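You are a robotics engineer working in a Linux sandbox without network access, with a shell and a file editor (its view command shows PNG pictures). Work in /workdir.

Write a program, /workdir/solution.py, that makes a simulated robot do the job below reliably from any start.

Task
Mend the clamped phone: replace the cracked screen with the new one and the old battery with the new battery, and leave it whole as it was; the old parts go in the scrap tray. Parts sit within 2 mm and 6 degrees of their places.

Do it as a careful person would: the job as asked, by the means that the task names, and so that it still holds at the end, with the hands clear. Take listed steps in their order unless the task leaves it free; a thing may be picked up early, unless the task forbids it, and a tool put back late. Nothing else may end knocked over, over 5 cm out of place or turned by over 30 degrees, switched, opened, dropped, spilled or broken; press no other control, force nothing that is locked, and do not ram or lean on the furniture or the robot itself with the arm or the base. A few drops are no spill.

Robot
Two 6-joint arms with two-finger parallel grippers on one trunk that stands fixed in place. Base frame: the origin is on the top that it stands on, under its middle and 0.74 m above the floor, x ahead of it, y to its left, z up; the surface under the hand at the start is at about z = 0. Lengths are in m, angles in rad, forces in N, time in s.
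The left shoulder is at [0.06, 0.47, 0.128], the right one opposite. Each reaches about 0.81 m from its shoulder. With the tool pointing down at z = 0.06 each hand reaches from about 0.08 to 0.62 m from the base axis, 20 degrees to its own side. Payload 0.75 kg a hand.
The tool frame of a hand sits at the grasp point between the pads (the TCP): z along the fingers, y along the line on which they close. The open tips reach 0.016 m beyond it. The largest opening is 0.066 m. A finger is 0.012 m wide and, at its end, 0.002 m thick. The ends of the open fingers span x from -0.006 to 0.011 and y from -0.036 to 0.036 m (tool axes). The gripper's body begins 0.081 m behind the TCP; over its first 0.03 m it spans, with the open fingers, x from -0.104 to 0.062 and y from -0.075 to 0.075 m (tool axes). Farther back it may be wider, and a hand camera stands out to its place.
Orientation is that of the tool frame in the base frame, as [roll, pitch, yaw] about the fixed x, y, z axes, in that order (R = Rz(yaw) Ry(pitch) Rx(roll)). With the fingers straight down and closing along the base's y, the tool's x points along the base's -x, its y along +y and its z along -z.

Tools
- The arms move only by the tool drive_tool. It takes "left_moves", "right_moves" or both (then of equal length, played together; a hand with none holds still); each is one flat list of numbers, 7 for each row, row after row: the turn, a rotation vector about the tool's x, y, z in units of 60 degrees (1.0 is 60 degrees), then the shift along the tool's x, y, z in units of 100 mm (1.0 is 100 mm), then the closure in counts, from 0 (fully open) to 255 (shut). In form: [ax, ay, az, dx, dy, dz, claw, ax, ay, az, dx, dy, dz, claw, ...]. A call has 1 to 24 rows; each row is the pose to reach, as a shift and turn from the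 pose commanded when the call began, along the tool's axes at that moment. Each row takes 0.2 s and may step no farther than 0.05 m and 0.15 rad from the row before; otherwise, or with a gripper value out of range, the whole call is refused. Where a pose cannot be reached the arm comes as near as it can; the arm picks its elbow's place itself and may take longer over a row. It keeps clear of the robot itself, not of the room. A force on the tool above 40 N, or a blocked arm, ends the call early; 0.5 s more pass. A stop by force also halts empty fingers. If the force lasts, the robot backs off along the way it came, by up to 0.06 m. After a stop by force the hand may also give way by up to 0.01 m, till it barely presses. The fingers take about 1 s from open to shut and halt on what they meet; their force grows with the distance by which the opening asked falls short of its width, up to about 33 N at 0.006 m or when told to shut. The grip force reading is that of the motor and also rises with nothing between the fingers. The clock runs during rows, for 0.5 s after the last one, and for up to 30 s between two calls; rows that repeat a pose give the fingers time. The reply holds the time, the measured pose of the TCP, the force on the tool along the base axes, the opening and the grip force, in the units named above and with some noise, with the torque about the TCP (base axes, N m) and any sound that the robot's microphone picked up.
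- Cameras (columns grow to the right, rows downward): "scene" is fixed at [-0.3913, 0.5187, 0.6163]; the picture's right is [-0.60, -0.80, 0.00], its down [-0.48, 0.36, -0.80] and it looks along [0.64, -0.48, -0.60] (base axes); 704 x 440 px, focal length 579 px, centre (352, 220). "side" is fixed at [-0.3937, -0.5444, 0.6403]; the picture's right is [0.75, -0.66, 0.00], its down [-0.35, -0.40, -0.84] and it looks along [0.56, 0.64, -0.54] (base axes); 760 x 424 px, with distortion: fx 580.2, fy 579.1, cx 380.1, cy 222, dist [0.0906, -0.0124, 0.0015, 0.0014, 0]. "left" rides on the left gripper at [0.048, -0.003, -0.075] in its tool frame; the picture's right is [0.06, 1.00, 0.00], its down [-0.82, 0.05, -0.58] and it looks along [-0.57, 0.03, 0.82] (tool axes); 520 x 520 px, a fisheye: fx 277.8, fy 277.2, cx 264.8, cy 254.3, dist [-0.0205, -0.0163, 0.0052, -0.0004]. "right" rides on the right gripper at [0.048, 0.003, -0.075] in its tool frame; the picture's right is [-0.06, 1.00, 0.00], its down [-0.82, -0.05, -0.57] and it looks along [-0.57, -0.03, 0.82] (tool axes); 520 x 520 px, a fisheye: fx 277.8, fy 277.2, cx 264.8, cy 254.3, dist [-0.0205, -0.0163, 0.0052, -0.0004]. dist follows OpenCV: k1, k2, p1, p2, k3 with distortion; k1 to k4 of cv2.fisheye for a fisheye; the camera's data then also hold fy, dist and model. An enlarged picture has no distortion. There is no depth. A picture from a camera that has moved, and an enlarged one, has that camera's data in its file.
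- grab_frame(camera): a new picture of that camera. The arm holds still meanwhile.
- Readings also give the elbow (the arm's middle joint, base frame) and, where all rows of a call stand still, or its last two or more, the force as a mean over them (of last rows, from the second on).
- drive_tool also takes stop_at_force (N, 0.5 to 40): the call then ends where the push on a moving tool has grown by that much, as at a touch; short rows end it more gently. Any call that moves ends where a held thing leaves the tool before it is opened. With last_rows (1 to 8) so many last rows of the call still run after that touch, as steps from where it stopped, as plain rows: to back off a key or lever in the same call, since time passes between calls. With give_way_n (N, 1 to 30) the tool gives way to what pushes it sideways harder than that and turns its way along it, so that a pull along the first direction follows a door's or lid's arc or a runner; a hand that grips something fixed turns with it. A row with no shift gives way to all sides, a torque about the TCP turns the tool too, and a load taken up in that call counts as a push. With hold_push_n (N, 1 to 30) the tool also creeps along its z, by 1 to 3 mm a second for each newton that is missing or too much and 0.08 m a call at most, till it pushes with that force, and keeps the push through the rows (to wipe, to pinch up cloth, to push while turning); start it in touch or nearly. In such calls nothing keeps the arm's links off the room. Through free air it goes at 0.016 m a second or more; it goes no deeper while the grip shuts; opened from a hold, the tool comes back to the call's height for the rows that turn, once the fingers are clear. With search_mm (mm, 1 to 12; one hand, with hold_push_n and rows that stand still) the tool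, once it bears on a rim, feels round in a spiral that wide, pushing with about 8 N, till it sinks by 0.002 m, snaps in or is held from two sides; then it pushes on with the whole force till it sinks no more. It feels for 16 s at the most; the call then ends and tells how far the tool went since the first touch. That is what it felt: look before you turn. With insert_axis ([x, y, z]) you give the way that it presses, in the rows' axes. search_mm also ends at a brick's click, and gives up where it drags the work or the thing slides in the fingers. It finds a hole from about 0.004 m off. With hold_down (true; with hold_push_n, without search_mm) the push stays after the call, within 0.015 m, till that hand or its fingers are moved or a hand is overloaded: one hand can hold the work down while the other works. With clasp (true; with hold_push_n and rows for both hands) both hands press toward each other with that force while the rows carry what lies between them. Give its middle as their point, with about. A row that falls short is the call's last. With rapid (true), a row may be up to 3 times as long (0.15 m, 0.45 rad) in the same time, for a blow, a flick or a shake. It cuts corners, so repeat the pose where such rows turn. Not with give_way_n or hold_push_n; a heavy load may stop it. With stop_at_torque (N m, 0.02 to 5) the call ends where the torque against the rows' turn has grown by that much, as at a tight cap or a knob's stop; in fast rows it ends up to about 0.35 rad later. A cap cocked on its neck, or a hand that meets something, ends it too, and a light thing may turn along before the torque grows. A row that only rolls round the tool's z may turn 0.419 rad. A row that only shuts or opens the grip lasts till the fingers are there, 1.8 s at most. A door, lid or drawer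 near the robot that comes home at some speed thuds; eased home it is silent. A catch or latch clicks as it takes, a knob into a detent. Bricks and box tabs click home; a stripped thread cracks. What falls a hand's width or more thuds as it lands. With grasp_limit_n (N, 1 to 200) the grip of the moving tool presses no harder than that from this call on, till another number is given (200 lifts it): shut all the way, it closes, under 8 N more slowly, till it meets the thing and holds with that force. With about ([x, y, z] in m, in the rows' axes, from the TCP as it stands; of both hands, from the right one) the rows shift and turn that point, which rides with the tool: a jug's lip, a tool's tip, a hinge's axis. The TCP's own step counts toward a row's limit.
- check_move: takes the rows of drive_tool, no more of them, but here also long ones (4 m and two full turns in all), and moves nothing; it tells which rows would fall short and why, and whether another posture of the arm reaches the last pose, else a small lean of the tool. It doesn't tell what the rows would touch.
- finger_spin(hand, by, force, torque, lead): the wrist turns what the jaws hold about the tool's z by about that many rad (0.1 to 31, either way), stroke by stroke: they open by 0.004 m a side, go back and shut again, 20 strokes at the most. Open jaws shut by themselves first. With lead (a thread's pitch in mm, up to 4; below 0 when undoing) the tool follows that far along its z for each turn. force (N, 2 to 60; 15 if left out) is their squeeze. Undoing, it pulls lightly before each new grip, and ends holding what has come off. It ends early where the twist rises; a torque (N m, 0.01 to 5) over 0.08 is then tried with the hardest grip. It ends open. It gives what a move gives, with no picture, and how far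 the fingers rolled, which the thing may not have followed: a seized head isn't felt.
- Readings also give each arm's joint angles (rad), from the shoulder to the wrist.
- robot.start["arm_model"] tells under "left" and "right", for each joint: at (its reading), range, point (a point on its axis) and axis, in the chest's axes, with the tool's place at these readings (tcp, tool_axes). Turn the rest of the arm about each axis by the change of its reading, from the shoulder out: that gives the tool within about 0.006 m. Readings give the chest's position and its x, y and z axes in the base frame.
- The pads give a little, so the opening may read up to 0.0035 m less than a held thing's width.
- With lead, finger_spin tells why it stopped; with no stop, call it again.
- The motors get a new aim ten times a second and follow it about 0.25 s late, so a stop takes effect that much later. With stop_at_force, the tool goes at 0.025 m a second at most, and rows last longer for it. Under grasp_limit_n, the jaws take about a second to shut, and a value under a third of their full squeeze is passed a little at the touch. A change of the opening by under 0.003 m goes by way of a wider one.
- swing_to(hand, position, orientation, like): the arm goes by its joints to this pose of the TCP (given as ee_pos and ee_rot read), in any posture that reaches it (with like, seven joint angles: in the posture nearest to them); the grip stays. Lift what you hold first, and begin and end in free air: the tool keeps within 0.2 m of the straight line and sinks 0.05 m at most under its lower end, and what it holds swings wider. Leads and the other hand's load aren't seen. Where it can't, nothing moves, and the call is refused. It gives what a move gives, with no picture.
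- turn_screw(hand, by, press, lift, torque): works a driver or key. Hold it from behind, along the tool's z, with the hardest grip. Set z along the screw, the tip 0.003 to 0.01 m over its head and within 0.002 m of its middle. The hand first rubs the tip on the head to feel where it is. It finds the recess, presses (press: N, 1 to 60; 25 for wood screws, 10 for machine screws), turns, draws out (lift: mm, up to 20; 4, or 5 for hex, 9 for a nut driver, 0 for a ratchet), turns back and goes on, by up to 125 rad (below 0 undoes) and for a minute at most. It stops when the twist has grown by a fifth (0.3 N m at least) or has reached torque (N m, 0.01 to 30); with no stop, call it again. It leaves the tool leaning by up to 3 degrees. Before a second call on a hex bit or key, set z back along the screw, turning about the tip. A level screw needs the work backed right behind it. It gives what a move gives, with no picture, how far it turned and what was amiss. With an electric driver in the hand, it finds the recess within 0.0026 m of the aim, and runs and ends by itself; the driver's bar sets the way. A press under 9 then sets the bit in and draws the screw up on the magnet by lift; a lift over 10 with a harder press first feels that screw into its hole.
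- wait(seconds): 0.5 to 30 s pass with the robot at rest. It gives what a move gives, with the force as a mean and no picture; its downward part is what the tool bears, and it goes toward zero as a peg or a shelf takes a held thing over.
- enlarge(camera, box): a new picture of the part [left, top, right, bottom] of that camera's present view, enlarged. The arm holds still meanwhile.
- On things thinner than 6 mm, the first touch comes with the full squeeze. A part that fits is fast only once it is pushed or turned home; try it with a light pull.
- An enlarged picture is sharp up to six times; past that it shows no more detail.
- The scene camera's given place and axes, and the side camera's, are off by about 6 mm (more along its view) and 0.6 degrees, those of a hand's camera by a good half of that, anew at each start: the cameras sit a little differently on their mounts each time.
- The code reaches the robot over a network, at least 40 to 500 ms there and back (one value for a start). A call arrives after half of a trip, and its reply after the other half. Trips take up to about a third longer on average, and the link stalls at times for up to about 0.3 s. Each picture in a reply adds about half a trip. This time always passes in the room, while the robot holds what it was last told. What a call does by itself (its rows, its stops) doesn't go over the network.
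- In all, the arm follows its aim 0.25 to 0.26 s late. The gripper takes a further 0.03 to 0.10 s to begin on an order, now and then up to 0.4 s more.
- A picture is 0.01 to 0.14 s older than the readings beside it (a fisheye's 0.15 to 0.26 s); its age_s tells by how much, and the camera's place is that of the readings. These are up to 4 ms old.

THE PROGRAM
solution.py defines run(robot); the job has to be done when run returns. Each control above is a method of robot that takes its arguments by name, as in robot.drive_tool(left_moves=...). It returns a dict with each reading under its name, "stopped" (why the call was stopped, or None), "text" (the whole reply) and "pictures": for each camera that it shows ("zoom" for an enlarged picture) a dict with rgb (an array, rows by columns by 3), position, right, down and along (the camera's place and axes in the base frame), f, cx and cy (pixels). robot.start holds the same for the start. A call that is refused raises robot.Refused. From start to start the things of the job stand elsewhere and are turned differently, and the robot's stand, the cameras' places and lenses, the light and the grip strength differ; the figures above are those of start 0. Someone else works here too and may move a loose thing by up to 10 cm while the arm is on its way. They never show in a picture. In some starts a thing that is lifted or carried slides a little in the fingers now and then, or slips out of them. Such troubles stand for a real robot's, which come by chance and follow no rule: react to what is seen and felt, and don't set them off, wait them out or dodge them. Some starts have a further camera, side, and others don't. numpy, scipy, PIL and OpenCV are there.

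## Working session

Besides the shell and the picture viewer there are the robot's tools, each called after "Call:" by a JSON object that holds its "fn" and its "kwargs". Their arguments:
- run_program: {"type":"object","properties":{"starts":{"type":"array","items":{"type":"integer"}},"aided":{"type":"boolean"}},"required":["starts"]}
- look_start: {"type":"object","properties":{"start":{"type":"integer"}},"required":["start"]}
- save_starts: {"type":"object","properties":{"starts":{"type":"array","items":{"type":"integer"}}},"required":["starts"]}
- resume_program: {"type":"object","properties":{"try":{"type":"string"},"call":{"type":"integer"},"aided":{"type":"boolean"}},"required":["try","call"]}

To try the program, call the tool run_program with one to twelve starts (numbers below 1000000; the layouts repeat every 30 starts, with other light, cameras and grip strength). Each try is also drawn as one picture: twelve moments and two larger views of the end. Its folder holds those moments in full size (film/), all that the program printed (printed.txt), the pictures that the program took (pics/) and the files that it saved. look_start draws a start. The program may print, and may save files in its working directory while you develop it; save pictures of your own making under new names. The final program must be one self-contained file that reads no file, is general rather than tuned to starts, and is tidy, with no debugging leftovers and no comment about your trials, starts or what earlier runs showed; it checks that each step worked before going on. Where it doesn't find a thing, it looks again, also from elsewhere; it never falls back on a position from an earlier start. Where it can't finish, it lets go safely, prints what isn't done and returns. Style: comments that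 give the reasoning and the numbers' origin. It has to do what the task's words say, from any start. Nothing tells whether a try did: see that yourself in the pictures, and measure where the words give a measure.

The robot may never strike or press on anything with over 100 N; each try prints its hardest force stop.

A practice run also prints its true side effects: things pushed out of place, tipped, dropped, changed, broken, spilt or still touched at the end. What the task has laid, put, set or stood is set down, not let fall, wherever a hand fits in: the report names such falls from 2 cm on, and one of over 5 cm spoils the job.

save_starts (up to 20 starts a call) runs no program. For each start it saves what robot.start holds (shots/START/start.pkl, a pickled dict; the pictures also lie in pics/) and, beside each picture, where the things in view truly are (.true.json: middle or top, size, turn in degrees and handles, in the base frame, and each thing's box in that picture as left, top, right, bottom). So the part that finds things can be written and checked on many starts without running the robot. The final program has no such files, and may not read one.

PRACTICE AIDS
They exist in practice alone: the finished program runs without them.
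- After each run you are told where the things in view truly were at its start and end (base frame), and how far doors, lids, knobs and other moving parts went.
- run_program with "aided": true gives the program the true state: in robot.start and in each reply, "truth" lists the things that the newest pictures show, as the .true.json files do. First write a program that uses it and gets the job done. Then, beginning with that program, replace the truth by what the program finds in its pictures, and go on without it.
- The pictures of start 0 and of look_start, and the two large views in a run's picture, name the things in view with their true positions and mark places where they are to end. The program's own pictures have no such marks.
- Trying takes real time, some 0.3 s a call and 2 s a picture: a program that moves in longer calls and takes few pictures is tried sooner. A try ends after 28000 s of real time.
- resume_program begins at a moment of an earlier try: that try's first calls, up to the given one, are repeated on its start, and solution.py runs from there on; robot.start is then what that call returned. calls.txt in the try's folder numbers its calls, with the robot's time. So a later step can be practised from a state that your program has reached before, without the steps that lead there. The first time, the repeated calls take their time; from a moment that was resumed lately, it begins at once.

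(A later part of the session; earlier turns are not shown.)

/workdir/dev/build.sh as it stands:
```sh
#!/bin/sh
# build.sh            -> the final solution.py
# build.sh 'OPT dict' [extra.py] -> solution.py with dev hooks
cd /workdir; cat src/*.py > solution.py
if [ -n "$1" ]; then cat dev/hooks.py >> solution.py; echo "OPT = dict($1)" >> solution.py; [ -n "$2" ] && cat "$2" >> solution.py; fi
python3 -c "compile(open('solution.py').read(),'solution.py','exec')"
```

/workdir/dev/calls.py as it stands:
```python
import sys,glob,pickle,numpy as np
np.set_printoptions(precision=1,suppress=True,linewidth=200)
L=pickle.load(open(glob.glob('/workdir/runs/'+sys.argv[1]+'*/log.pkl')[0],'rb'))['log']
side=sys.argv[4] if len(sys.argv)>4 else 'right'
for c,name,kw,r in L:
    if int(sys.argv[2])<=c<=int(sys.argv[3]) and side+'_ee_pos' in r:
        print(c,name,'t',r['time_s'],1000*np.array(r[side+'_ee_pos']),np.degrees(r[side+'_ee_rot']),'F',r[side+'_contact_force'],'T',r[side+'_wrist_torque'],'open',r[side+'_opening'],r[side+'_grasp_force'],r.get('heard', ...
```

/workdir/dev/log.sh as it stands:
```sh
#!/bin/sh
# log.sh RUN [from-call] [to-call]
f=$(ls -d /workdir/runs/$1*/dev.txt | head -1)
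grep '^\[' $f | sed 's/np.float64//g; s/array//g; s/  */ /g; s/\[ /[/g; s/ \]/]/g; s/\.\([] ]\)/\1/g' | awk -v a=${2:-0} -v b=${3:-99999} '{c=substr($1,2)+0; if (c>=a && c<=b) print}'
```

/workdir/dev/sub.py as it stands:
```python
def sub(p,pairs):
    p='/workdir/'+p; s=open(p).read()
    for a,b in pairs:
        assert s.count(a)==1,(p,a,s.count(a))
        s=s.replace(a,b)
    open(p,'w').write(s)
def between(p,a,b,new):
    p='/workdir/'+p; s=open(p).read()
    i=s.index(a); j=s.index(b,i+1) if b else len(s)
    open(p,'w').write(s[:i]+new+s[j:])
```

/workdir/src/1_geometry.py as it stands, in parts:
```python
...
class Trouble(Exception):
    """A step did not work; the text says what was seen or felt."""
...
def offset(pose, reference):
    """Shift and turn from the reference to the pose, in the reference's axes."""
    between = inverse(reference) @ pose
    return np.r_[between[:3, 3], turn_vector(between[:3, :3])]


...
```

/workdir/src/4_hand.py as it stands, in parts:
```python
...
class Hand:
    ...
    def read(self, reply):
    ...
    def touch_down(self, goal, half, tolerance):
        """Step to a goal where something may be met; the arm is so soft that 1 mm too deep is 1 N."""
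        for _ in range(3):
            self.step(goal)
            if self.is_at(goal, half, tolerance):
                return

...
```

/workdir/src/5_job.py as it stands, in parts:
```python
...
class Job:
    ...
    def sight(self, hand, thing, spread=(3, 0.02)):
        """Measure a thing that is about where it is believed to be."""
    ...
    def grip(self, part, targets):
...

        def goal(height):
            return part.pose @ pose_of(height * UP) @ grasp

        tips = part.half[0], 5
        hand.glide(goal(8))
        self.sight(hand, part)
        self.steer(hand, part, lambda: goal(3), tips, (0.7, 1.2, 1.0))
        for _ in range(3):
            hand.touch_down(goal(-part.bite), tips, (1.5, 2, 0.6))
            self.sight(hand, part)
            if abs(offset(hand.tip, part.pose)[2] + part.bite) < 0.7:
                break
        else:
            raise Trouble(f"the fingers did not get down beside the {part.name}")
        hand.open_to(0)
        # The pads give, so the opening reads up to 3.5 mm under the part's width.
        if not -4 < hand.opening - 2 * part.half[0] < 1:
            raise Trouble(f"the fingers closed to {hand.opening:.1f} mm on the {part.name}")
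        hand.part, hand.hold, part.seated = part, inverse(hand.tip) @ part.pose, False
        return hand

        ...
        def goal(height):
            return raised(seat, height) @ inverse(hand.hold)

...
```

Call:
{"fn": "run_program", "kwargs": {"starts": [0,4], "aided": true}}

```text
start 0: the program ran to its end; ended at 357 s after 242 calls; force stops 0; side effects: none; picture: runs/025_start0/film.png
truly, at the start (base frame, m): new battery middle [0.226, 0.227, 0.014], turned -90.0 degrees; new screen middle [0.051, 0.234, 0.006], turned -9.0 degrees; cracked screen middle [0.243, 0.01, 0.027], turned -90.0 degrees; scrap top [0.268, -0.235, 0.004], turned -90.0 degrees; parts board middle [0.383, 0.01, 0.006], turned -90.0 degrees; scrap tray middle [0.268, -0.235, 0.012], turned -90.0 degrees; leaflet middle [0.57, -0.003, 0.133], turned -92.0 degrees; parts board middle [0.184, 0.229, 0.006], turned -90.0 degrees; earpiece middle [0.275, 0.52, 0.007], turned -90.0 degrees; key mat middle [0.211, 0.525, 0.015], turned -90.0 degrees; front shell middle [0.336, 0.565, 0.011], turned -90.0 degrees; parts board middle [0.273, 0.565, 0.006], turned -90.0 degrees; display window middle [0.275, 0.605, 0.013], turned -90.0 degrees
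truly, at the end (base frame, m): new battery middle [0.243, 0.005, 0.023], turned -90.0 degrees; connector bracket middle [0.146, 0.077, 0.002], turned -90.0 degrees; coil plate middle [0.147, -0.019, 0.002], turned -90.0 degrees; new screen middle [0.051, 0.234, 0.006], turned -9.0 degrees; cracked screen middle [0.248, -0.234, 0.007], turned -90.0 degrees; old battery middle [0.303, -0.23, 0.006], turned -90.0 degrees; scrap top [0.268, -0.235, 0.004], turned -90.0 degrees; parts board middle [0.184, 0.229, 0.006], turned -90.0 degrees; scrap tray middle [0.268, -0.235, 0.012], turned -90.0 degrees; parts board middle [0.383, 0.01, 0.006], turned -90.0 degrees; leaflet middle [0.57, -0.003, 0.133], turned -92.0 degrees
242 !!!! TROUBLE the fingers did not get down beside the bracket
CRASH Trouble('the fingers did not get down beside the bracket') ['go', '<lambda>', 'install', 'fetch', 'grip']
242 END cpu 25

start 4: the program ran to its end; ended at 303 s after 190 calls; force stops 0; side effects: none; picture: runs/025_start4/film.png
truly, at the start (base frame, m): new battery middle [0.347, 0.314, 0.014], turned -101.0 degrees; new screen middle [0.202, 0.262, 0.006], turned 168.0 degrees; cracked screen middle [0.293, 0.06, 0.027], turned -90.0 degrees; scrap top [0.318, -0.185, 0.004], turned -90.0 degrees; scrap tray middle [0.318, -0.185, 0.012], turned -90.0 degrees; parts board middle [0.433, 0.06, 0.006], turned -90.0 degrees; parts board middle [0.307, 0.323, 0.006], turned -101.0 degrees; leaflet middle [0.608, 0.116, 0.133], turned -91.0 degrees
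truly, at the end (base frame, m): new battery middle [0.325, 0.318, 0.012], turned -92.0 degrees; connector bracket middle [0.195, 0.172, 0.002], turned -91.0 degrees; coil plate middle [0.197, 0.092, 0.002], turned -90.0 degrees; new screen middle [0.202, 0.262, 0.006], turned 168.0 degrees; cracked screen middle [0.299, -0.186, 0.007], turned -90.0 degrees; old battery middle [0.356, -0.18, 0.006], turned -90.0 degrees; scrap top [0.318, -0.185, 0.004], turned -90.0 degrees; parts board middle [0.307, 0.323, 0.006], turned -101.0 degrees; scrap tray middle [0.318, -0.185, 0.012], turned -90.0 degrees; parts board middle [0.433, 0.06, 0.006], turned -90.0 degrees; key mat middle [0.261, 0.575, 0.015], turned -90.0 degrees; front shell middle [0.386, 0.615, 0.011], turned -90.0 degrees; leaflet middle [0.608, 0.116, 0.133], turned -91.0 degrees; parts board middle [0.323, 0.615, 0.006], turned -90.0 degrees
189 STOPPED stopped in row 13 (left hand): the held thing left the tool; the commanded pose is now the measured one
190 !!!! TROUBLE stopped in row 13 (left hand): the held thing left the tool; the commanded pose is now the measured one
CRASH Trouble('stopped in row 13 (left hand): the held thing left the tool; the commanded pose is now the measured one') ['go', '<lambda>', 'install', 'fetch', 'new', 'glide', 'arrive', 'drive']
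190 END cpu 22
```

```bash
cd /workdir; for r in 025_start0 025_start4; do dev/log.sh $r | grep -v 'glide\|follow clamp\|errors' | tail -70; done
```

```text
[112 182.2] hold [0.01 0.63 3.59] [0.6 -0 0.1]
[115 185.3] follow bracket 0.88 moved [-0.02 -0.05 0.03] [0.2 -0.3 -0.3] in clamp [-96.66 68.01 43.31] [0.4 -0.2 -0.4]
[115 185.3] hold [-0 0.58 3.62] [0.7 -0.3 -0.2]
[117 190.1] touch left 1 [-0.1 -0.07 -0.59] [-0.1 -0.3 0.1]
[119 192.1] open left 35.6 -> 35.8 0.1
[122 195.0] follow bracket 1.00 moved [0.02 0.03 -0.95] [1.7 -0 0.3] in clamp [-96.05 67.95 3.24] [1.4 -0.1 0.2]
[122 195.0] ==== STEP 5 scrap the old battery
[122 195.0] grasp old battery right along 0 way -1
[129 216.8] open right 40 -> 39.7 0.0
[131 216.8] grasp old battery right along 0 way -1
[136 223.6] settle right 2 [-0.42 0.23 -0.76] [0.1 -0.3 0.1]
[139 225.7] touch right 1 [0.62 0.29 -0.36] [-0.1 0.2 -0.1]
[142 227.5] open right 0 -> 32.9 32.8
[145 230.6] follow old battery 0.95 moved [0 0.22 0.17] [0.4 0.3 -0.1] in clamp [0.39 -10.37 48.04] [0.3 0.3 -0.1]
[145 230.6] hold [0.09 0.48 3.67] [0.4 0.3 -0.1]
[147 235.6] follow scrap tray 0.96 moved [-0.83 0.06 -0.01] [0.1 0.1 0] in clamp [31.41 -244.16 25.85] [-0.5 -0.2 179.9]
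[150 237.9] follow old battery 0.57 moved [-0.02 0.01 -0.07] [-0.1 -0.2 -0] in clamp [66 -245.24 46.29] [-0.1 -0.4 0.1]
[150 237.9] hold [0.07 0.49 3.6] [0.3 0.1 -0.1]
[152 242.5] touch right 1 [0.62 0.86 -0.61] [0.1 -0.2 -0]
[154 244.6] open right 40 -> 39.8 0.1
[157 247.2] follow old battery 0.85 moved [-0.66 -0.01 0.04] [-0.3 0.2 -0] in clamp [65.06 -244.74 10.47] [-0 -0.2 -0.1]
[157 247.2] ==== STEP 6 put in the new battery
[162 259.8] search new battery 1.00 (([226.8, 225.8, 15.5]), (-0.0), (0.9)) [0.226, 0.227, 0.014]
[162 259.8] grasp new battery left along 0 way 1
[166 271.9] open left 40 -> 40.3 0.0
[168 271.9] follow new battery 0.98 moved [0.79 -0.48 -0.16] [-0.3 -0.6 -0.3] in clamp [-17.62 211.35 15.35] [0.1 0.2 -0.3]
[168 271.9] grasp new battery left along 0 way 1
[171 274.9] follow new battery 0.98 moved [-0.34 -0.03 0.06] [-0.1 0.1 -0] in clamp [-17.95 211.32 15.42] [-0.1 0.3 -0.3]
[172 277.2] settle left 1 [-0.28 -0.09 0.63] [-0.1 0.1 -0.2]
[174 277.2] follow new battery 0.98 moved [0.14 -0.15 0.18] [0 -0 0.1] in clamp [-17.82 211.17 15.6] [-0.1 0.2 -0.3]
[175 279.7] touch left 1 [-0.35 -0.01 -0.22] [-0.2 -0.1 -0]
[177 279.7] follow new battery 0.85 moved [0.2 -0.01 -0.19] [-0.1 -0.1 -0] in clamp [-17.62 211.16 15.4] [-0.1 0.2 -0.3]
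[178 281.6] open left 0 -> 32.7 32.9
[181 285.5] follow new battery 0.97 moved [-0.52 -0.11 0.08] [0 -0.2 0.1] in clamp [-18.04 212.46 47.26] [0.1 -0 -0]
[181 285.5] hold [0.01 0.56 3.89] [0.1 -0.1 0]
[184 289.9] follow new battery 0.98 moved [-0.06 -0.02 -0.23] [-0.3 0.4 -0.1] in clamp [-41.14 -10.41 45.45] [-0.3 0.4 0]
[184 289.9] hold [-0.05 0.54 3.65] [-0.2 0.3 -0.1]
[187 292.5] follow new battery 0.95 moved [0.02 0.01 0.05] [0.1 0.1 0] in clamp [1.64 -10.81 45.57] [0.1 0 0.1]
[187 292.5] hold [-0.03 0.55 3.71] [-0.1 0.4 -0]
[188 295.0] settle left 1 [0.06 -0.63 -0.11] [0.1 0 -0]
[190 295.0] follow new battery 0.87 moved [-0.06 0.01 -0.18] [-0.1 -0.2 -0.1] in clamp [-0.76 -10.76 31.38] [0.1 -0.2 -0.1]
[190 295.0] hold [-0.09 0.57 3.53] [-0.2 0.2 -0.1]
[194 302.4] settle left 4 [-0.15 -0.02 0.92] [-0 0 0.1]
[196 302.4] follow new battery 0.88 moved [-0 0.06 -0.16] [-0.4 -0 -0] in clamp [-0.11 -11.07 26.9] [-0.7 0 -0.1]
[196 302.4] hold [-0.1 0.62 3.37] [-0.6 0.1 -0.1]
[203 314.8] settle left 7 [0.47 -0.11 -0.13] [0.1 0.1 0.1]
[205 314.8] follow new battery 0.84 moved [0.01 -0.29 0.07] [0.6 -0.1 0] in clamp [0.13 -10.76 28.55] [1 0 -0.1]
[205 314.8] hold [-0.08 0.33 3.44] [0 0.1 -0.1]
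[208 317.1] follow new battery 0.86 moved [-0.02 0.26 -0.01] [-0.6 -0.1 -0] in clamp [-0.39 -11.06 25.01] [-0.5 -0.1 0]
[208 317.1] hold [-0.1 0.59 3.42] [-0.5 -0 -0.2]
[209 319.8] push 4 tip [-0.16 -11.79 21.28] [[1.8, -3.6, 10.1] 32.7
[211 321.7] open left 40 -> 39.9 0.0
[214 323.9] follow new battery 0.93 moved [-0.03 -0.04 -0.08] [-0.2 0.3 0] in clamp [-0.3 -11.24 24.63] [-0.9 0 0]
[214 323.9] ==== STEP 7 put back the bracket
[214 323.9] grasp bracket left along -0 way 1
[216 329.4] open left 35.6 -> 35.8 0.0
[218 329.4] follow bracket 1.00 moved [-0.14 0.6 -0.21] [0.5 -0.2 0] in clamp [-96.2 68.56 3.04] [1.9 -0.3 0.2]
[218 329.4] grasp bracket left along -0 way 1
[221 332.3] follow bracket 0.98 moved [-0.02 0.51 0.49] [-0.4 -0.3 0] in clamp [-96.22 69.06 3.55] [1.5 -0.7 0.3]
[225 339.5] settle left 4 [0.02 -0.43 -0.14] [-0 -0 0.2]
[227 339.5] follow bracket 0.94 moved [-0.27 -0.03 -0.02] [-0.2 -0.1 0.2] in clamp [-96.5 69.03 3.53] [1.2 -0.8 0.5]
[230 345.0] touch left 3 [-0.92 0.02 -0.9] [-0 -0.3 0.1]
[232 345.0] follow bracket 0.99 moved [0.07 -0.19 0.01] [-0.5 0.1 -0.1] in clamp [-96.43 68.84 3.54] [0.7 -0.7 0.4]
[235 350.6] touch left 3 [-1.28 -0.07 -1.46] [0 -0.1 -0]
[237 350.6] follow bracket 0.99 moved [-0.06 -0.05 -0.14] [0 0 0.1] in clamp [-96.49 68.79 3.4] [0.8 -0.7 0.5]
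[240 356.2] touch left 3 [-0.73 -0.44 -0.9] [0.1 -0.1 0]
[242 356.2] follow bracket 0.98 moved [-0.09 -0.02 0.03] [-0.2 -0 -0] in clamp [-96.58 68.77 3.44] [0.6 -0.7 0.4]
[242 356.2] !!!! TROUBLE the fingers did not get down beside the bracket
[242 356.2] CRASH Traceback (most recent call last):
[242 356.2] END cpu 25
[45 69.4] follow cracked screen 0.91 moved [0.54 -0.55 1.12] [0.6 0.7 0.3] in clamp [0.47 -0.36 48.38] [0.5 0.7 0.3]
[45 69.4] hold [0.57 20.96 3.62] [0.2 0.7 0.3]
[47 74.5] follow scrap tray 0.90 moved [-13.31 -1.8 1.82] [0.3 0.7 -0.2] in clamp [40.44 -240.14 27.96] [-0.4 -0.1 180]
[50 77.1] follow cracked screen 0.93 moved [-0.24 0.16 0.71] [-0.7 0 -0.3] in clamp [18.87 -239.37 46.39] [-0.6 -0.3 -0.4]
[50 77.1] hold [0.34 21.12 4.33] [-0.5 0.7 -0]
[52 81.9] touch right 1 [0.12 -0.3 -0.77] [0.1 -0 0]
[54 84.1] open right 65.6 -> 65.9 0.2
[57 86.8] follow cracked screen 0.92 moved [-0.38 -0.65 0.03] [0 0.8 -0.1] in clamp [19.31 -240.89 13.38] [0.1 0.5 -0.1]
[57 86.8] ==== STEP 2 look inside the phone
[62 101.2] ==== STEP 3 take out the coil plate
[64 104.6] grasp coil plate left along -0 way 1
[68 117.1] open left 48.6 -> 49.2 0.0
[70 117.1] grasp coil plate left along -0 way 1
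[74 122.6] settle left 1 [-0.16 -0.49 -0.48] [0 0 0.1]
[77 125.1] touch left 1 [-0.39 0.18 -0.15] [-0.1 0 -0]
[80 127.7] open left 0 -> 41.8 23.8
[81 130.8] HEARD pop
[83 130.8] follow coil plate 0.69 moved [-0.03 0.18 0.37] [0.7 -0.2 -0.2] in clamp [-0.12 -10.63 48.3] [0.9 -0.1 -0.3]
[83 130.8] hold [0.04 0.57 4.35] [0.6 -0.2 -0.2]
[86 134.3] follow coil plate 1.00 moved [0 -0.02 -0.33] [-0.6 0.3 0.2] in clamp [-96.62 35.32 44.67] [-0.5 0.4 0.2]
[86 134.3] hold [0.05 0.55 4.02] [0 0.1 0.1]
[88 139.3] touch left 1 [-0.47 0.78 -0.39] [-0 -0.1 0.1]
[90 141.5] open left 48.6 -> 49.1 0.1
[93 144.4] follow coil plate 0.92 moved [0.02 -0.47 -1.15] [0.5 -0 0] in clamp [-95.31 35.07 2.74] [0.4 -0 -0]
[93 144.4] ==== STEP 4 take out the bracket
[97 154.7] grasp bracket left along -0 way 1
[101 167.2] open left 35.6 -> 36.0 0.0
[103 167.2] grasp bracket left along -0 way 1
[108 175.3] settle left 2 [-0.36 0.59 -0.33] [-0 -0.1 -0]
[113 181.2] touch left 3 [-0.47 0.87 -0.8] [-0.1 -0.1 0]
[116 183.3] open left 0 -> 29.3 23.9
[117 186.4] HEARD pop
[119 186.4] follow bracket 0.92 moved [0.19 0.04 0.13] [0.3 -0.1 0.3] in clamp [0.05 35.59 47.98] [0.5 0.1 0.3]
[119 186.4] hold [0.13 0.74 3.61] [0.5 0.1 0.4]
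[122 190.0] follow bracket 0.92 moved [-0.08 -0.04 -0.09] [1 -0.2 0] in clamp [-95.3 114.91 44.67] [1 -0.1 0.2]
[122 190.0] hold [0.05 0.7 3.52] [1.5 -0.1 0.4]
[124 195.1] touch left 1 [-0.79 -1.37 -0.64] [0.2 -0 0.2]
[126 197.1] open left 35.6 -> 35.0 0.1
[129 200.0] follow bracket 1.00 moved [0.37 -0.62 -3.14] [1.5 -0.3 -0.3] in clamp [-97.51 115.07 1.1] [1.5 -0 -0.3]
[129 200.0] ==== STEP 5 scrap the old battery
[129 200.0] grasp old battery right along -10 way -1
[136 222.6] open right 40 -> 40.0 0.1
[138 222.6] grasp old battery right along -10 way -1
[142 228.3] settle right 1 [1.13 -0.35 0.92] [-0 0.2 0.1]
[146 232.7] touch right 2 [0.63 -0.06 -0.1] [-0.1 0.1 -0]
[149 234.7] open right 0 -> 32.9 23.7
[152 237.8] follow old battery 0.86 moved [-0.06 -0.4 0.27] [0.6 0.2 -0.1] in clamp [0.72 -10.22 48.71] [0.6 0.1 -0.2]
[152 237.8] hold [0.1 9.84 4.1] [0.5 0.1 -0.1]
[154 243.2] follow scrap tray 0.77 moved [-0.93 1.32 -0.3] [-0.1 0 0.1] in clamp [41.37 -241.46 27.66] [0.4 0.3 -179.9]
[157 245.7] follow old battery 0.94 moved [0.02 0 -0.14] [0.1 -0.1 0] in clamp [74.97 -241.03 45.15] [0.2 -0.3 -0.2]
[157 245.7] hold [0.12 9.84 3.95] [0.6 -0 -0.1]
[159 250.6] touch right 1 [-0.88 -0.94 -0.11] [0.2 -0.1 -0]
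[161 253.1] open right 40 -> 39.7 0.1
[164 255.8] follow old battery 1.00 moved [-0.54 -0.61 0.24] [0.1 0.4 -0.2] in clamp [76.82 -241.21 11.86] [0.4 -0.1 -0]
[164 255.8] ==== STEP 6 put in the new battery
[169 269.5] search new battery 1.00 (([341.6, 311.3, 17.6]), (-11.7), (0.7)) [0.347, 0.314, 0.014]
[169 269.5] grasp new battery left along 0 way 1
[174 284.3] open left 40 -> 40.6 0.1
[176 284.3] follow new battery 1.00 moved [1.03 1.3 -3.71] [-0.5 0.8 0.1] in clamp [51.07 244.78 13.91] [-0.3 0.2 -11.4]
[176 284.3] grasp new battery left along 0 way 1
[179 287.8] follow new battery 0.99 moved [0.14 -0.13 0.43] [-0 0.1 0.1] in clamp [51.18 244.63 14.34] [-0.3 0.3 -11.3]
[181 292.2] settle left 2 [-0.2 0.52 -0.11] [-0.2 0 0]
[183 292.2] follow new battery 1.00 moved [-0.32 0.2 0.06] [-0 -0 0] in clamp [50.91 244.9 14.4] [-0.3 0.2 -11.3]
[185 296.6] touch left 2 [-0.4 -0.82 -0.32] [-0 -0.1 -0.1]
[187 296.6] follow new battery 0.99 moved [0.05 -0.14 0.34] [0 0 0] in clamp [50.93 244.75 14.74] [-0.2 0.3 -11.2]
[188 298.8] open left 0 -> 32.6 23.9
[189 302.0] STOPPED stopped in row 13 (left hand): the held thing left the tool; the commanded pose is now the measured one
[190 302.9] !!!! TROUBLE stopped in row 13 (left hand): the held thing left the tool; the commanded pose is now the measured one
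[190 302.9] CRASH Traceback (most recent call last):
[190 302.9] END cpu 22
```

```bash
cd /workdir && python3 dev/calls.py 025_start4 184 190 left; python3 - <<'E'
exec(open('dev/sub.py').read())
sub('src/5_job.py',[('''        for _ in range(3):
            hand.touch_down(goal(-part.bite), tips, (1.5, 2, 0.6))
            self.sight(hand, part)
            if abs(offset(hand.tip, part.pose)[2] + part.bite) < 0.7:
                break
        else:
            raise Trouble(f"the fingers did not get down beside the {part.name}")
''','''        for _ in range(2):
            hand.touch_down(goal(-part.bite), tips, (1.5, 2, 0.6))
            self.sight(hand, part)
            depth = -offset(hand.tip, part.pose)[2]
            if abs(depth - part.bite) < 0.7:
                break
        # Where the tips have landed on what the part lies on, the depth is seen as 2.7 to 3.7 mm.
        if not 2.2 < depth < part.bite + 0.9:
            raise Trouble(f"the fingertips are {depth:.1f} mm down the sides of the {part.name}")
''')])
E
ls runs/025_start0/state*; dev/build.sh 'draw=1,first=7,state="/workdir/runs/025_start0/state7_214.pkl"'
```

```text
184 drive_tool t 294.9 [342.5 307.4  29.7] [-177.1    2.9   85.2] F [-3.2, 1.0, -0.4] T [-0.04, -0.04, 0.0] open 0.0406 0.0  
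185 drive_tool t 296.6 [343.2 306.6  29.8] [-177.1    3.1   85.3] F [-3.1, 1.5, -0.6] T [-0.01, -0.04, 0.02] open 0.0406 0.1  
188 drive_tool t 298.8 [343.7 306.3  29.9] [-177.2    3.2   85.3] F [-0.9, -0.2, -0.3] T [0.06, 0.1, 0.05] open 0.0326 23.9  
189 drive_tool t 302.0 [342.6 306.6  61.7] [-177.     3.2   85. ] F [-2.7, 0.0, 1.1] T [0.0, 0.08, -0.01] open 0.0001 17.7  stopped in row 13 (left hand): the held thing left the tool; the commanded pose is now the measured one
190 swing_to t 302.9 [343.5 306.1  61.3] [-177.3    3.4   85. ] F [0.8, -0.2, -0.2] T [-0.03, -0.05, 0.01] open 0.0001 17.7  
runs/025_start0/state0_0.pkl
runs/025_start0/state1_15.pkl
runs/025_start0/state2_45.pkl
runs/025_start0/state3_50.pkl
runs/025_start0/state4_83.pkl
runs/025_start0/state5_122.pkl
runs/025_start0/state6_157.pkl
runs/025_start0/state7_214.pkl
runs/025_start0/state99_242.pkl
```

Call:
{"fn": "resume_program", "kwargs": {"try": "025_start0", "call": 214, "aided": true}}

```text
start 0: the program ran to its end; ended at 386 s after 54 calls; force stops 0; side effects: none; picture: runs/026_start0/film.png
truly, at the start (base frame, m): new battery middle [0.226, 0.227, 0.014], turned -90.0 degrees; new screen middle [0.051, 0.234, 0.006], turned -9.0 degrees; cracked screen middle [0.243, 0.01, 0.027], turned -90.0 degrees; scrap top [0.268, -0.235, 0.004], turned -90.0 degrees; parts board middle [0.383, 0.01, 0.006], turned -90.0 degrees; scrap tray middle [0.268, -0.235, 0.012], turned -90.0 degrees; leaflet middle [0.57, -0.003, 0.133], turned -92.0 degrees; parts board middle [0.184, 0.229, 0.006], turned -90.0 degrees; earpiece middle [0.275, 0.52, 0.007], turned -90.0 degrees; key mat middle [0.211, 0.525, 0.015], turned -90.0 degrees; front shell middle [0.336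, 0.565, 0.011], turned -90.0 degrees; parts board middle [0.273, 0.565, 0.006], turned -90.0 degrees; display window middle [0.275, 0.605, 0.013], turned -90.0 degrees
truly, at the end (base frame, m): new battery middle [0.243, 0.005, 0.023], turned -90.0 degrees; connector bracket middle [0.243, 0.045, 0.025], turned -90.0 degrees; coil plate middle [0.147, -0.019, 0.002], turned -90.0 degrees; new screen middle [0.051, 0.234, 0.006], turned -9.0 degrees; cracked screen middle [0.248, -0.234, 0.007], turned -90.0 degrees; old battery middle [0.303, -0.23, 0.006], turned -90.0 degrees; scrap top [0.268, -0.235, 0.004], turned -90.0 degrees; parts board middle [0.383, 0.01, 0.006], turned -90.0 degrees; parts board middle [0.184, 0.229, 0.006], turned -90.0 degrees; scrap tray middle [0.268, -0.235, 0.012], turned -90.0 degrees; leaflet middle [0.57, -0.003, 0.133], turned -92.0 degrees
268 !!!! TROUBLE the bracket did not click
CRASH Trouble('the bracket did not click') ['go', '<lambda>', 'install']
268 END cpu 5
```

```bash
cd /workdir; dev/log.sh 026 | grep -v 'glide\|errors'
```

```text
[214 0.0] ==== STEP 7 put back the bracket
[214 0.0] grasp bracket left along -0 way 1
[216 328.9] open left 35.6 -> 35.5 0.1
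[218 328.9] follow bracket 1.00 moved [-0.04 0.78 -0.34] [0.5 -0.5 0.1] in clamp [-96.1 68.74 2.92] [1.9 -0.6 0.3]
[218 328.9] grasp bracket left along -0 way 1
[221 332.0] follow bracket 0.98 moved [-0.29 0.11 0.78] [-0.4 -0.2 0.1] in clamp [-96.39 68.83 3.7] [1.5 -0.8 0.4]
[225 339.2] settle left 4 [-0.31 0.22 0.6] [0 -0.1 0]
[227 339.2] follow bracket 0.96 moved [0.15 0.06 0.05] [-0.4 -0.1 0.1] in clamp [-96.25 68.89 3.75] [1.1 -0.9 0.5]
[230 344.8] touch left 3 [-0.7 0.47 -0.86] [-0.1 -0.2 -0.1]
[232 344.8] follow bracket 0.99 moved [-0.2 -0.02 -0.08] [-0.3 0.2 0] in clamp [-96.44 68.88 3.67] [0.8 -0.7 0.5]
[235 350.3] touch left 3 [-0.81 -0.19 -0.63] [0.1 -0.1 0]
[237 350.3] follow bracket 0.99 moved [-0.14 0.08 -0.2] [-0.1 0.1 -0.1] in clamp [-96.59 68.96 3.47] [0.7 -0.6 0.4]
[238 352.2] open left 0 -> 29.1 32.9
[241 356.7] follow bracket 0.70 moved [-0.36 0.54 1.33] [-0.5 -0.2 -0.8] in clamp [-96.21 69.92 49.7] [0.3 -1 -0.3]
[241 356.7] hold [-0.1 1.64 4.51] [-0.3 -0.2 -1]
[244 359.6] follow clamp 0.95 moved [-0.05 0.72 -0.02] [0.1 -0.3 -0.1] 
[244 359.6] follow bracket 0.97 moved [0.15 -0.41 -0.69] [0.2 0.7 1] in clamp [-40.36 35.02 46.85] [0.3 1 1]
[244 359.6] hold [0.04 1.23 3.81] [-0.2 0.5 -0]
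[247 362.4] follow clamp 1.00 moved [-0.1 -0.42 -0.13] [-0.1 0.1 0.2] 
[247 362.4] follow bracket 0.98 moved [-0.01 -0.1 -1.1] [0.2 -0.2 0.1] in clamp [-0.1 34.3 44.24] [0.4 -0.3 0.1]
[247 362.4] hold [0.02 1.13 2.71] [0.1 0.3 0.1]
[248 364.9] settle left 1 [-0.92 -0.29 1.05] [-0.1 -0 0.2]
[250 364.9] follow clamp 0.89 moved [-0.11 -0.03 -0.11] [-0.1 -0.1 -0.1] 
[250 364.9] follow bracket 0.99 moved [-0.01 -0.05 -0.08] [0 -0.2 0.1] in clamp [-0.21 34.03 30.7] [0 -0.2 0]
[250 364.9] hold [0.01 1.08 2.63] [0.1 0 0.2]
[253 370.6] settle left 3 [0.25 -0.49 0.1] [0.1 0.1 -0]
[255 370.6] follow clamp 1.00 moved [0 0.07 0.07] [0 -0 0] 
[255 370.6] follow bracket 1.00 moved [0.08 -0.01 -0.03] [-0.1 -0.2 0.1] in clamp [-0.39 35.18 28.47] [-0.1 -0.1 0.1]
[255 370.6] hold [0.09 1.06 2.59] [-0 -0.2 0.3]
[258 372.9] follow clamp 1.00 moved [-0.09 0.2 0.23] [0 -0 -0] 
[258 372.9] follow bracket 1.00 moved [-0.1 -0 0.08] [-0 -0.2 0.1] in clamp [0.52 34.45 28.08] [-0.3 -0.3 -0.2]
[258 372.9] hold [-0.01 1.06 2.68] [-0 -0.3 0.4]
[259 375.2] HEARD snap
[259 375.2] push 4 tip [-0.02 33.81 24.32] [127 [0.0, 0.8, 8.1] 29.1
[260 376.6] push 8 tip [-0.12 33.82 24.12] [127 [0.9, -0.4, 12.6] 29.1
[261 378.1] push 12 tip [-0.02 33.79 23.91] [127 [1.2, -1.3, 15.1] 29.1
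[262 379.5] push 17 tip [0.2 33.99 23.22] [127 [-1.0, 2.2, 18.2] 29.1
[263 381.0] push 22 tip [0.2 33.99 23.22] [127 [0.2, -1.4, 25.6] 29.1
[265 383.1] HEARD pop
[265 383.1] open left 35.6 -> 36.4 0.1
[268 385.4] follow clamp 0.97 moved [-0 -0.19 0.06] [-0.1 -0 -0] 
[268 385.4] follow bracket 1.00 moved [-0.19 -0.06 0.86] [0 0 0] in clamp [0.09 35.01 26.74] [-0.4 -0.1 -0.1]
[268 385.4] !!!! TROUBLE the bracket did not click
[268 385.4] CRASH Traceback (most recent call last):
[268 385.4] END cpu 5
```

```bash
cd /workdir && wc -l src/*.py && cat src/1_geometry.py src/2_shapes.py
```

```text
  112 src/1_geometry.py
  212 src/2_shapes.py
  256 src/3_vision.py
  242 src/4_hand.py
  365 src/5_job.py
 1187 total
"""Mend the clamped phone.

The cracked screen goes to the scrap tray, the coil plate and the connector bracket are parked on the
bench, the old battery goes to the tray, and then the new battery, the bracket, the coil
and the new screen go in, in the leaflet's order; the last three are pressed till they click.

The arms' readings are off by millimetres and degrees, but they are true over short moves. So each
hand steers by its own camera: it sees the fingers, the part and the clamp in the same picture, and
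only the last small step is made on the readings.

Lengths are in mm and angles in rad, except where they go to or come from the robot.
Poses are 4 x 4 matrices.
"""
import cv2
import numpy as np
from scipy.spatial.transform import Rotation

UP = np.array([0.0, 0.0, 1.0])


class Trouble(Exception):
    """A step did not work; the text says what was seen or felt."""


# ---------------------------------------------------------------------------------------- geometry

def turn(vector):
    return Rotation.from_rotvec(vector).as_matrix()


def turn_vector(rotation):
    return Rotation.from_matrix(rotation).as_rotvec()


def rotation_from(axes):
    """The exact rotation nearest to three rounded axes."""
    return Rotation.from_matrix(np.transpose(axes)).as_matrix()


def pose_of(place=(0, 0, 0), rotation=np.eye(3)):
    pose = np.eye(4)
    pose[:3, :3], pose[:3, 3] = rotation, place
    return pose


def inverse(pose):
    return pose_of(-pose[:3, :3].T @ pose[:3, 3], pose[:3, :3].T)


def carry(pose, points):
    """Points given in the pose's frame, in the frame that the pose itself is given in."""
    return np.asarray(points, float) @ pose[:3, :3].T + pose[:3, 3]


def nudged(pose, change):
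    """The pose after a shift (first three) and a turn (last three) in its own axes."""
    return pose @ pose_of(change[:3], turn(change[3:]))


def raised(pose, height):
    return pose_of(height * UP) @ pose


def at_height(pose, height):
    return raised(pose, height - pose[2, 3])


def offset(pose, reference):
    """Shift and turn from the reference to the pose, in the reference's axes."""
    between = inverse(reference) @ pose
    return np.r_[between[:3, 3], turn_vector(between[:3, :3])]


def heading(pose):
    return np.arctan2(pose[1, 0], pose[0, 0])


def tilt(pose):
    return np.arccos(min(1.0, abs(pose[2, 2])))


def half_turned(pose):
    return pose @ np.diag([-1.0, -1.0, 1.0, 1.0])


def facing(pose, reference):
    """The pose or its half turn, whichever faces more like the reference."""
    return pose if pose[:3, 0] @ reference[:3, 0] >= 0 else half_turned(pose)


def apart(pose, other):
    """The distance over the bench."""
    return np.linalg.norm((pose - other)[:2, 3])


def level(pose):
    return pose_of(pose[:3, 3], turn(heading(pose) * UP))


def pointing_down(yaw):
    """The tool's axes with the fingers straight down and the camera's side toward this yaw."""
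    return turn(yaw * UP) @ np.diag([1.0, -1.0, -1.0])


def grid(half, cell):
    """Points of the xy plane, a cell apart, out to half in x and y; the rows go along y."""
    x, y = (np.arange(-round(h / cell), round(h / cell) + 1) * cell for h in half)
    return np.stack(np.meshgrid(x, y, [0.0]), axis=-1)[:, :, 0]


def unit(vectors):
    return vectors / (np.linalg.norm(vectors, axis=-1, keepdims=True) + 1e-12)


# ------------------------------------------------------------------------------------------ shapes
# A thing is known by its edges. An edge's tone is the way the colour (red, green, blue) changes from
# the shape to its surround; only the sign is relied on, since light and colour cast differ.

DARK = np.array([1, 1, 1]) / 3
LIGHT = -DARK
ORANGE = np.array([-0.7, 0, 0.7])
BLUE = -ORANGE
GREEN = np.array([0.5, -1, 0.5])
RED = np.array([-0.7, 0.7, 0])
SHINY = np.zeros(3)  # bare metal is darker or lighter than its surround by what it mirrors


class Slab:
    """An upright box with rounded corners; without a tone it only hides what is behind it.

    sides names the edges that show well: x and y the low ones, X and Y the high ones. With solid,
    a wall that faces the camera has the top's colour, so the edge that is seen is its foot.
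    A telling slab sets its thing apart from others of the same outline.
    """

    def __init__(self, x, y, z, tone=None, corner=0.0, sides="xXyY", gap=2.5, solid=False,
                 bevel=0.0, telling=False):
        self.low, self.high = np.transpose([x, y, z]).astype(float)
        self.tone, self.solid, self.bevel, self.telling = tone, solid, bevel, telling
        points, normals = [], []
        margin = max(corner, 0.8)
        for side in sides:
            axis, end = "xy".index(side.lower()), int(side.isupper())
            first, last = (y, x)[axis][0] + margin, (y, x)[axis][1] - margin
            if last - first > 0.2:
                for along in np.linspace(first, last, max(4, round((last - first) / gap))):
                    points.append((x[end], along) if axis == 0 else (along, y[end]))
                    normals.append(np.eye(2)[axis] * (2 * end - 1))
        if corner > 1:
            count = 4 * max(2, round(corner * np.pi / 2 / gap))
            for angle in (np.arange(count) + 0.5) * 2 * np.pi / count:
                out = np.array([np.cos(angle), np.sin(angle)])
                points.append(np.where(out > 0, self.high[:2] - corner, self.low[:2] + corner) + corner * out)
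                normals.append(out)
        self.points = np.c_[points, np.full(len(points), self.high[2])]
        self.normals = np.c_[normals, np.zeros(len(points))]

    def outline(self, eye):
        """Points on the outline as seen from the eye, and the outline's direction at each."""
        points = self.points - self.bevel * (self.normals + UP)
        if self.solid:
            facing = np.sum((eye - points) * self.normals, axis=1) > 0
            points[facing, 2] = self.low[2] + self.bevel
        along = np.cross(UP, self.normals)
        return points + self.bevel * unit(np.cross(along, eye - points)), along

    def distance(self, points):
        """How far the nearest of the points is outside the box; below zero if it is inside."""
        return np.maximum(self.low - points, points - self.high).max(axis=1).min()

    def depths(self, eye, points, margin):
        """How far behind each point its line of sight meets the box, grown sideways by the margin."""
        rays = points - eye + 1e-9
        grown = np.array([margin, margin, 0])
        one, other = (self.low - grown - eye) / rays, (self.high + grown - eye) / rays
        enter, leave = np.minimum(one, other).max(axis=1), np.maximum(one, other).min(axis=1)
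        return np.where(enter < leave, (enter - 1) * np.linalg.norm(rays, axis=1), np.inf)

    def hides(self, eye, points):
        return self.depths(eye, points, 0.6) < -0.7

    def crowds(self, eye, points, margin):
        """Which points are seen so close to the box's outline that the two edges blur into one."""
        return np.isfinite(self.depths(eye, points, margin)) & np.isinf(self.depths(eye, points, -margin))


class Stroke:
    """A straight edge; as the camera sees it, its shape lies to the left of the way it runs."""

    telling = False

    def __init__(self, start, end, shares):
        self.tone = DARK
        self.points = start + shares[:, None] * (end - start)
        self.along = np.tile(unit(end - start), (len(shares), 1))

    def outline(self, eye):
        return self.points, self.along

    def hides(self, eye, points):
        return np.zeros(len(points), bool)


def disk(x, radius, tone, gap):
    return Slab((x - radius, x + radius), (-radius, radius), (0, 0), tone, radius, gap=gap, telling=True)


class Thing:
    """A rigid thing: its shapes, half of its width and length, and where it is believed to be.

    top is the usual height of its frame above the bench when it lies about.
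    """

    def __init__(self, name, shapes, half, top, symmetric=False):
        self.name, self.shapes, self.half, self.top, self.symmetric = name, shapes, np.array(half), top, symmetric
        self.pose = None

    def corners(self, margin=0.0):
        """Where the corners of the top are, moved outward by the margin."""
        return carry(self.pose, [(x, y, 0) for x in (-1, 1) for y in (-1, 1)] * np.r_[self.half + margin, 0])


class Part(Thing):
    """A flat part, gripped across its width. Its frame is at the middle of its top.

    seat is that frame's place in the clamp's frame, and hover how far above it the part is clear of
    its guides. bite is how far the fingertips reach down its sides: about 1 mm short of its underside,
    so that the part lands before they do.
    """

    def __init__(self, name, shapes, half, thickness, bite, seat, hover, clicks=True, symmetric=False):
        super().__init__(name, shapes, half, thickness + 4, symmetric)
        self.thickness, self.bite, self.seat, self.hover, self.clicks = thickness, bite, pose_of(seat), hover, clicks
        self.seated = False
        self.opening = min(FULL_OPENING, 2 * half[0] + 6)  # the phone's rim leaves no room for more


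# The things' measures were taken from enlarged pictures, fitted over many views to about 0.1 mm.
# In every frame x runs across the phone, y toward its circuit board and z up.

def clamp_shapes():
    """The clamp and the phone's body; the frame is on the bench under the phone's middle."""
    return [
        Slab((-39.9, 39.9), (-98, 98), (0, 6), DARK, gap=4, solid=True, bevel=1),  # foot plate
        Slab((-19.85, 19.85), (67.2, 78.8), (6, 22.7), ORANGE, 0.5, "xXY", 1.5, bevel=0.6, telling=True),  # jaws
        Slab((-19.85, 19.85), (-78.8, -67.2), (6, 22.7), ORANGE, 0.5, "xXy", 1.5, bevel=0.6, telling=True),
        Slab((-8, 8), (-100, -80), (6, 23)),  # the clamp's knob
        Slab((-30, 30), (-66, 66), (6, 21)),  # the body and its rim
        Slab((28.5, 30), (-66, 66), (21, 25)), Slab((-30, -28.5), (-66, 66), (21, 25)),
        Slab((-30, 30), (64.5, 66), (21, 26)), Slab((-30, 30), (-66, -64.5), (21, 26)),
    ]


def inside_shapes():
    """What is fixed inside the phone."""
    return [
        Slab((23.05, 26.4), (-49, 27), (21.1, 21.1), ORANGE, sides="xX", gap=3),  # flat cable
        Slab((-26.4, 26.4), (28, 64), (21.1, 22.7), DARK, sides="y", solid=True),  # circuit board
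        Slab((-23.8, -8.1), (47.1, 60.8), (22.7, 24.2), LIGHT, gap=1.5),  # its shield
        Slab((-26.5, 26.5), (-64, -50.8), (21.1, 23.6), DARK, sides="Y", solid=True),  # speaker box
        Slab((-4.3, 4.3), (-64, -55.2), (24.8, 24.8), LIGHT, sides="xXY", gap=1),  # charging port
    ]


def screen(name, sticker):
    """The new screen has a green sticker at the end that goes over the circuit board."""
    shapes = [Slab((-29.8, 29.8), (-66, 66), (-5.5, 0), DARK, 6.7, gap=3, solid=True, bevel=0.3)]
    if sticker:
        shapes.append(Slab((-8, 8), (53, 62), (0, 0), GREEN, gap=1.5, telling=True))
    return Part(name, shapes, (29.8, 66), 5.2, 4.2, (0, 0, 29.2), 5.5, symmetric=not sticker)


def battery(name, tone):
    cell = Slab((-17, 17), (-36, 36), (-4.2, 0), tone, 2.3, gap=2, bevel=0.2)
    tab = Slab((-4.45, 4.45), (36, 48.9), (-0.8, -0.3), ORANGE, sides="xXY", gap=1.2, telling=True)
    return Part(name, [cell, tab], (17, 36), 4.2, 4.2, (0, -11, 25.3), 3, clicks=False)


def coil():
    plate = Slab((-21.3, 21.3), (-27, 27), (-4, 0), DARK, 0.8, gap=2)
    winding = [disk(0, 17.85, ORANGE, 2.5), disk(0, 6.45, BLUE, 2)]
    return Part("coil plate", [plate, *winding], (21.3, 27), 4, 4.0, (0, -11, 26.9), 2, symmetric=True)


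def bracket():
    plate = Slab((-14.8, 14.8), (-6.85, 6.85), (-4, 0), SHINY, gap=1.5)
    holes = [disk(x, 1.25, DARK, 0.6) for x in (-11, 11)]
    return Part("bracket", [plate, *holes], (14.8, 6.85), 4, 4.0, (0, 35, 26.7), 2, symmetric=True)


def tray():
    """The frame is at the middle of the rim."""
    return Thing("scrap tray", [Slab((-75, 75), (-90, 90), (-20, 0), RED, 12, gap=5)], (75, 90), 24, True)


# The tip frame has the tool's axes and lies midway between the ends of the fingertips.
TCP_TO_TIP = pose_of((4.3, 0, 16))
FULL_OPENING = 66.0
# A finger's outline as the hand's camera sees it, in the tip frame with y from the pad's face:
# the near root, the two corners of the tip and the far root.
FINGER = np.array([(12.91, 20.66, -42), (5.18, -0.07, 0.04), (-5.1, -0.26, -0.43), (-21.59, 4.44, -45)])
# The ends of the gripper's rail, its camera and its rear mount, from the robot's description.
GRIPPER_BODY = np.array([(x, y * side, -97) for x, y in ((58, 12), (35, 75), (-28, 75), (-108, 22)) for side in (1, -1)])


def finger_backs(opening):
    """Points on the fingers' outer corners; from its 2 x 10 mm end a finger widens as FINGER does."""
    return np.array([(x, side * (opening / 2 + 2 + 0.45 * h), -h)
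                     for h in range(0, 25, 3) for x in (5.2 + 0.18 * h, -5.1 - 0.37 * h) for side in (1, -1)])


def finger_corners(opening, side):
    return (FINGER + (0, opening / 2, 0)) * (1, side, 1)


def fingers(opening):
    strokes = []
    for side in (1, -1):
        corners = finger_corners(opening, side)
        for k, (first, last, count) in enumerate(((0, 0.93, 14), (0.2, 0.8, 8), (0.04, 1, 16))):
            shares = np.linspace(first, last, count)
            start, end = corners[k], corners[k + 1]
            strokes.append(Stroke(start, end, shares) if side > 0 else Stroke(end, start, 1 - shares))
    return Thing("fingers", strokes, (0, 0), 0)
```

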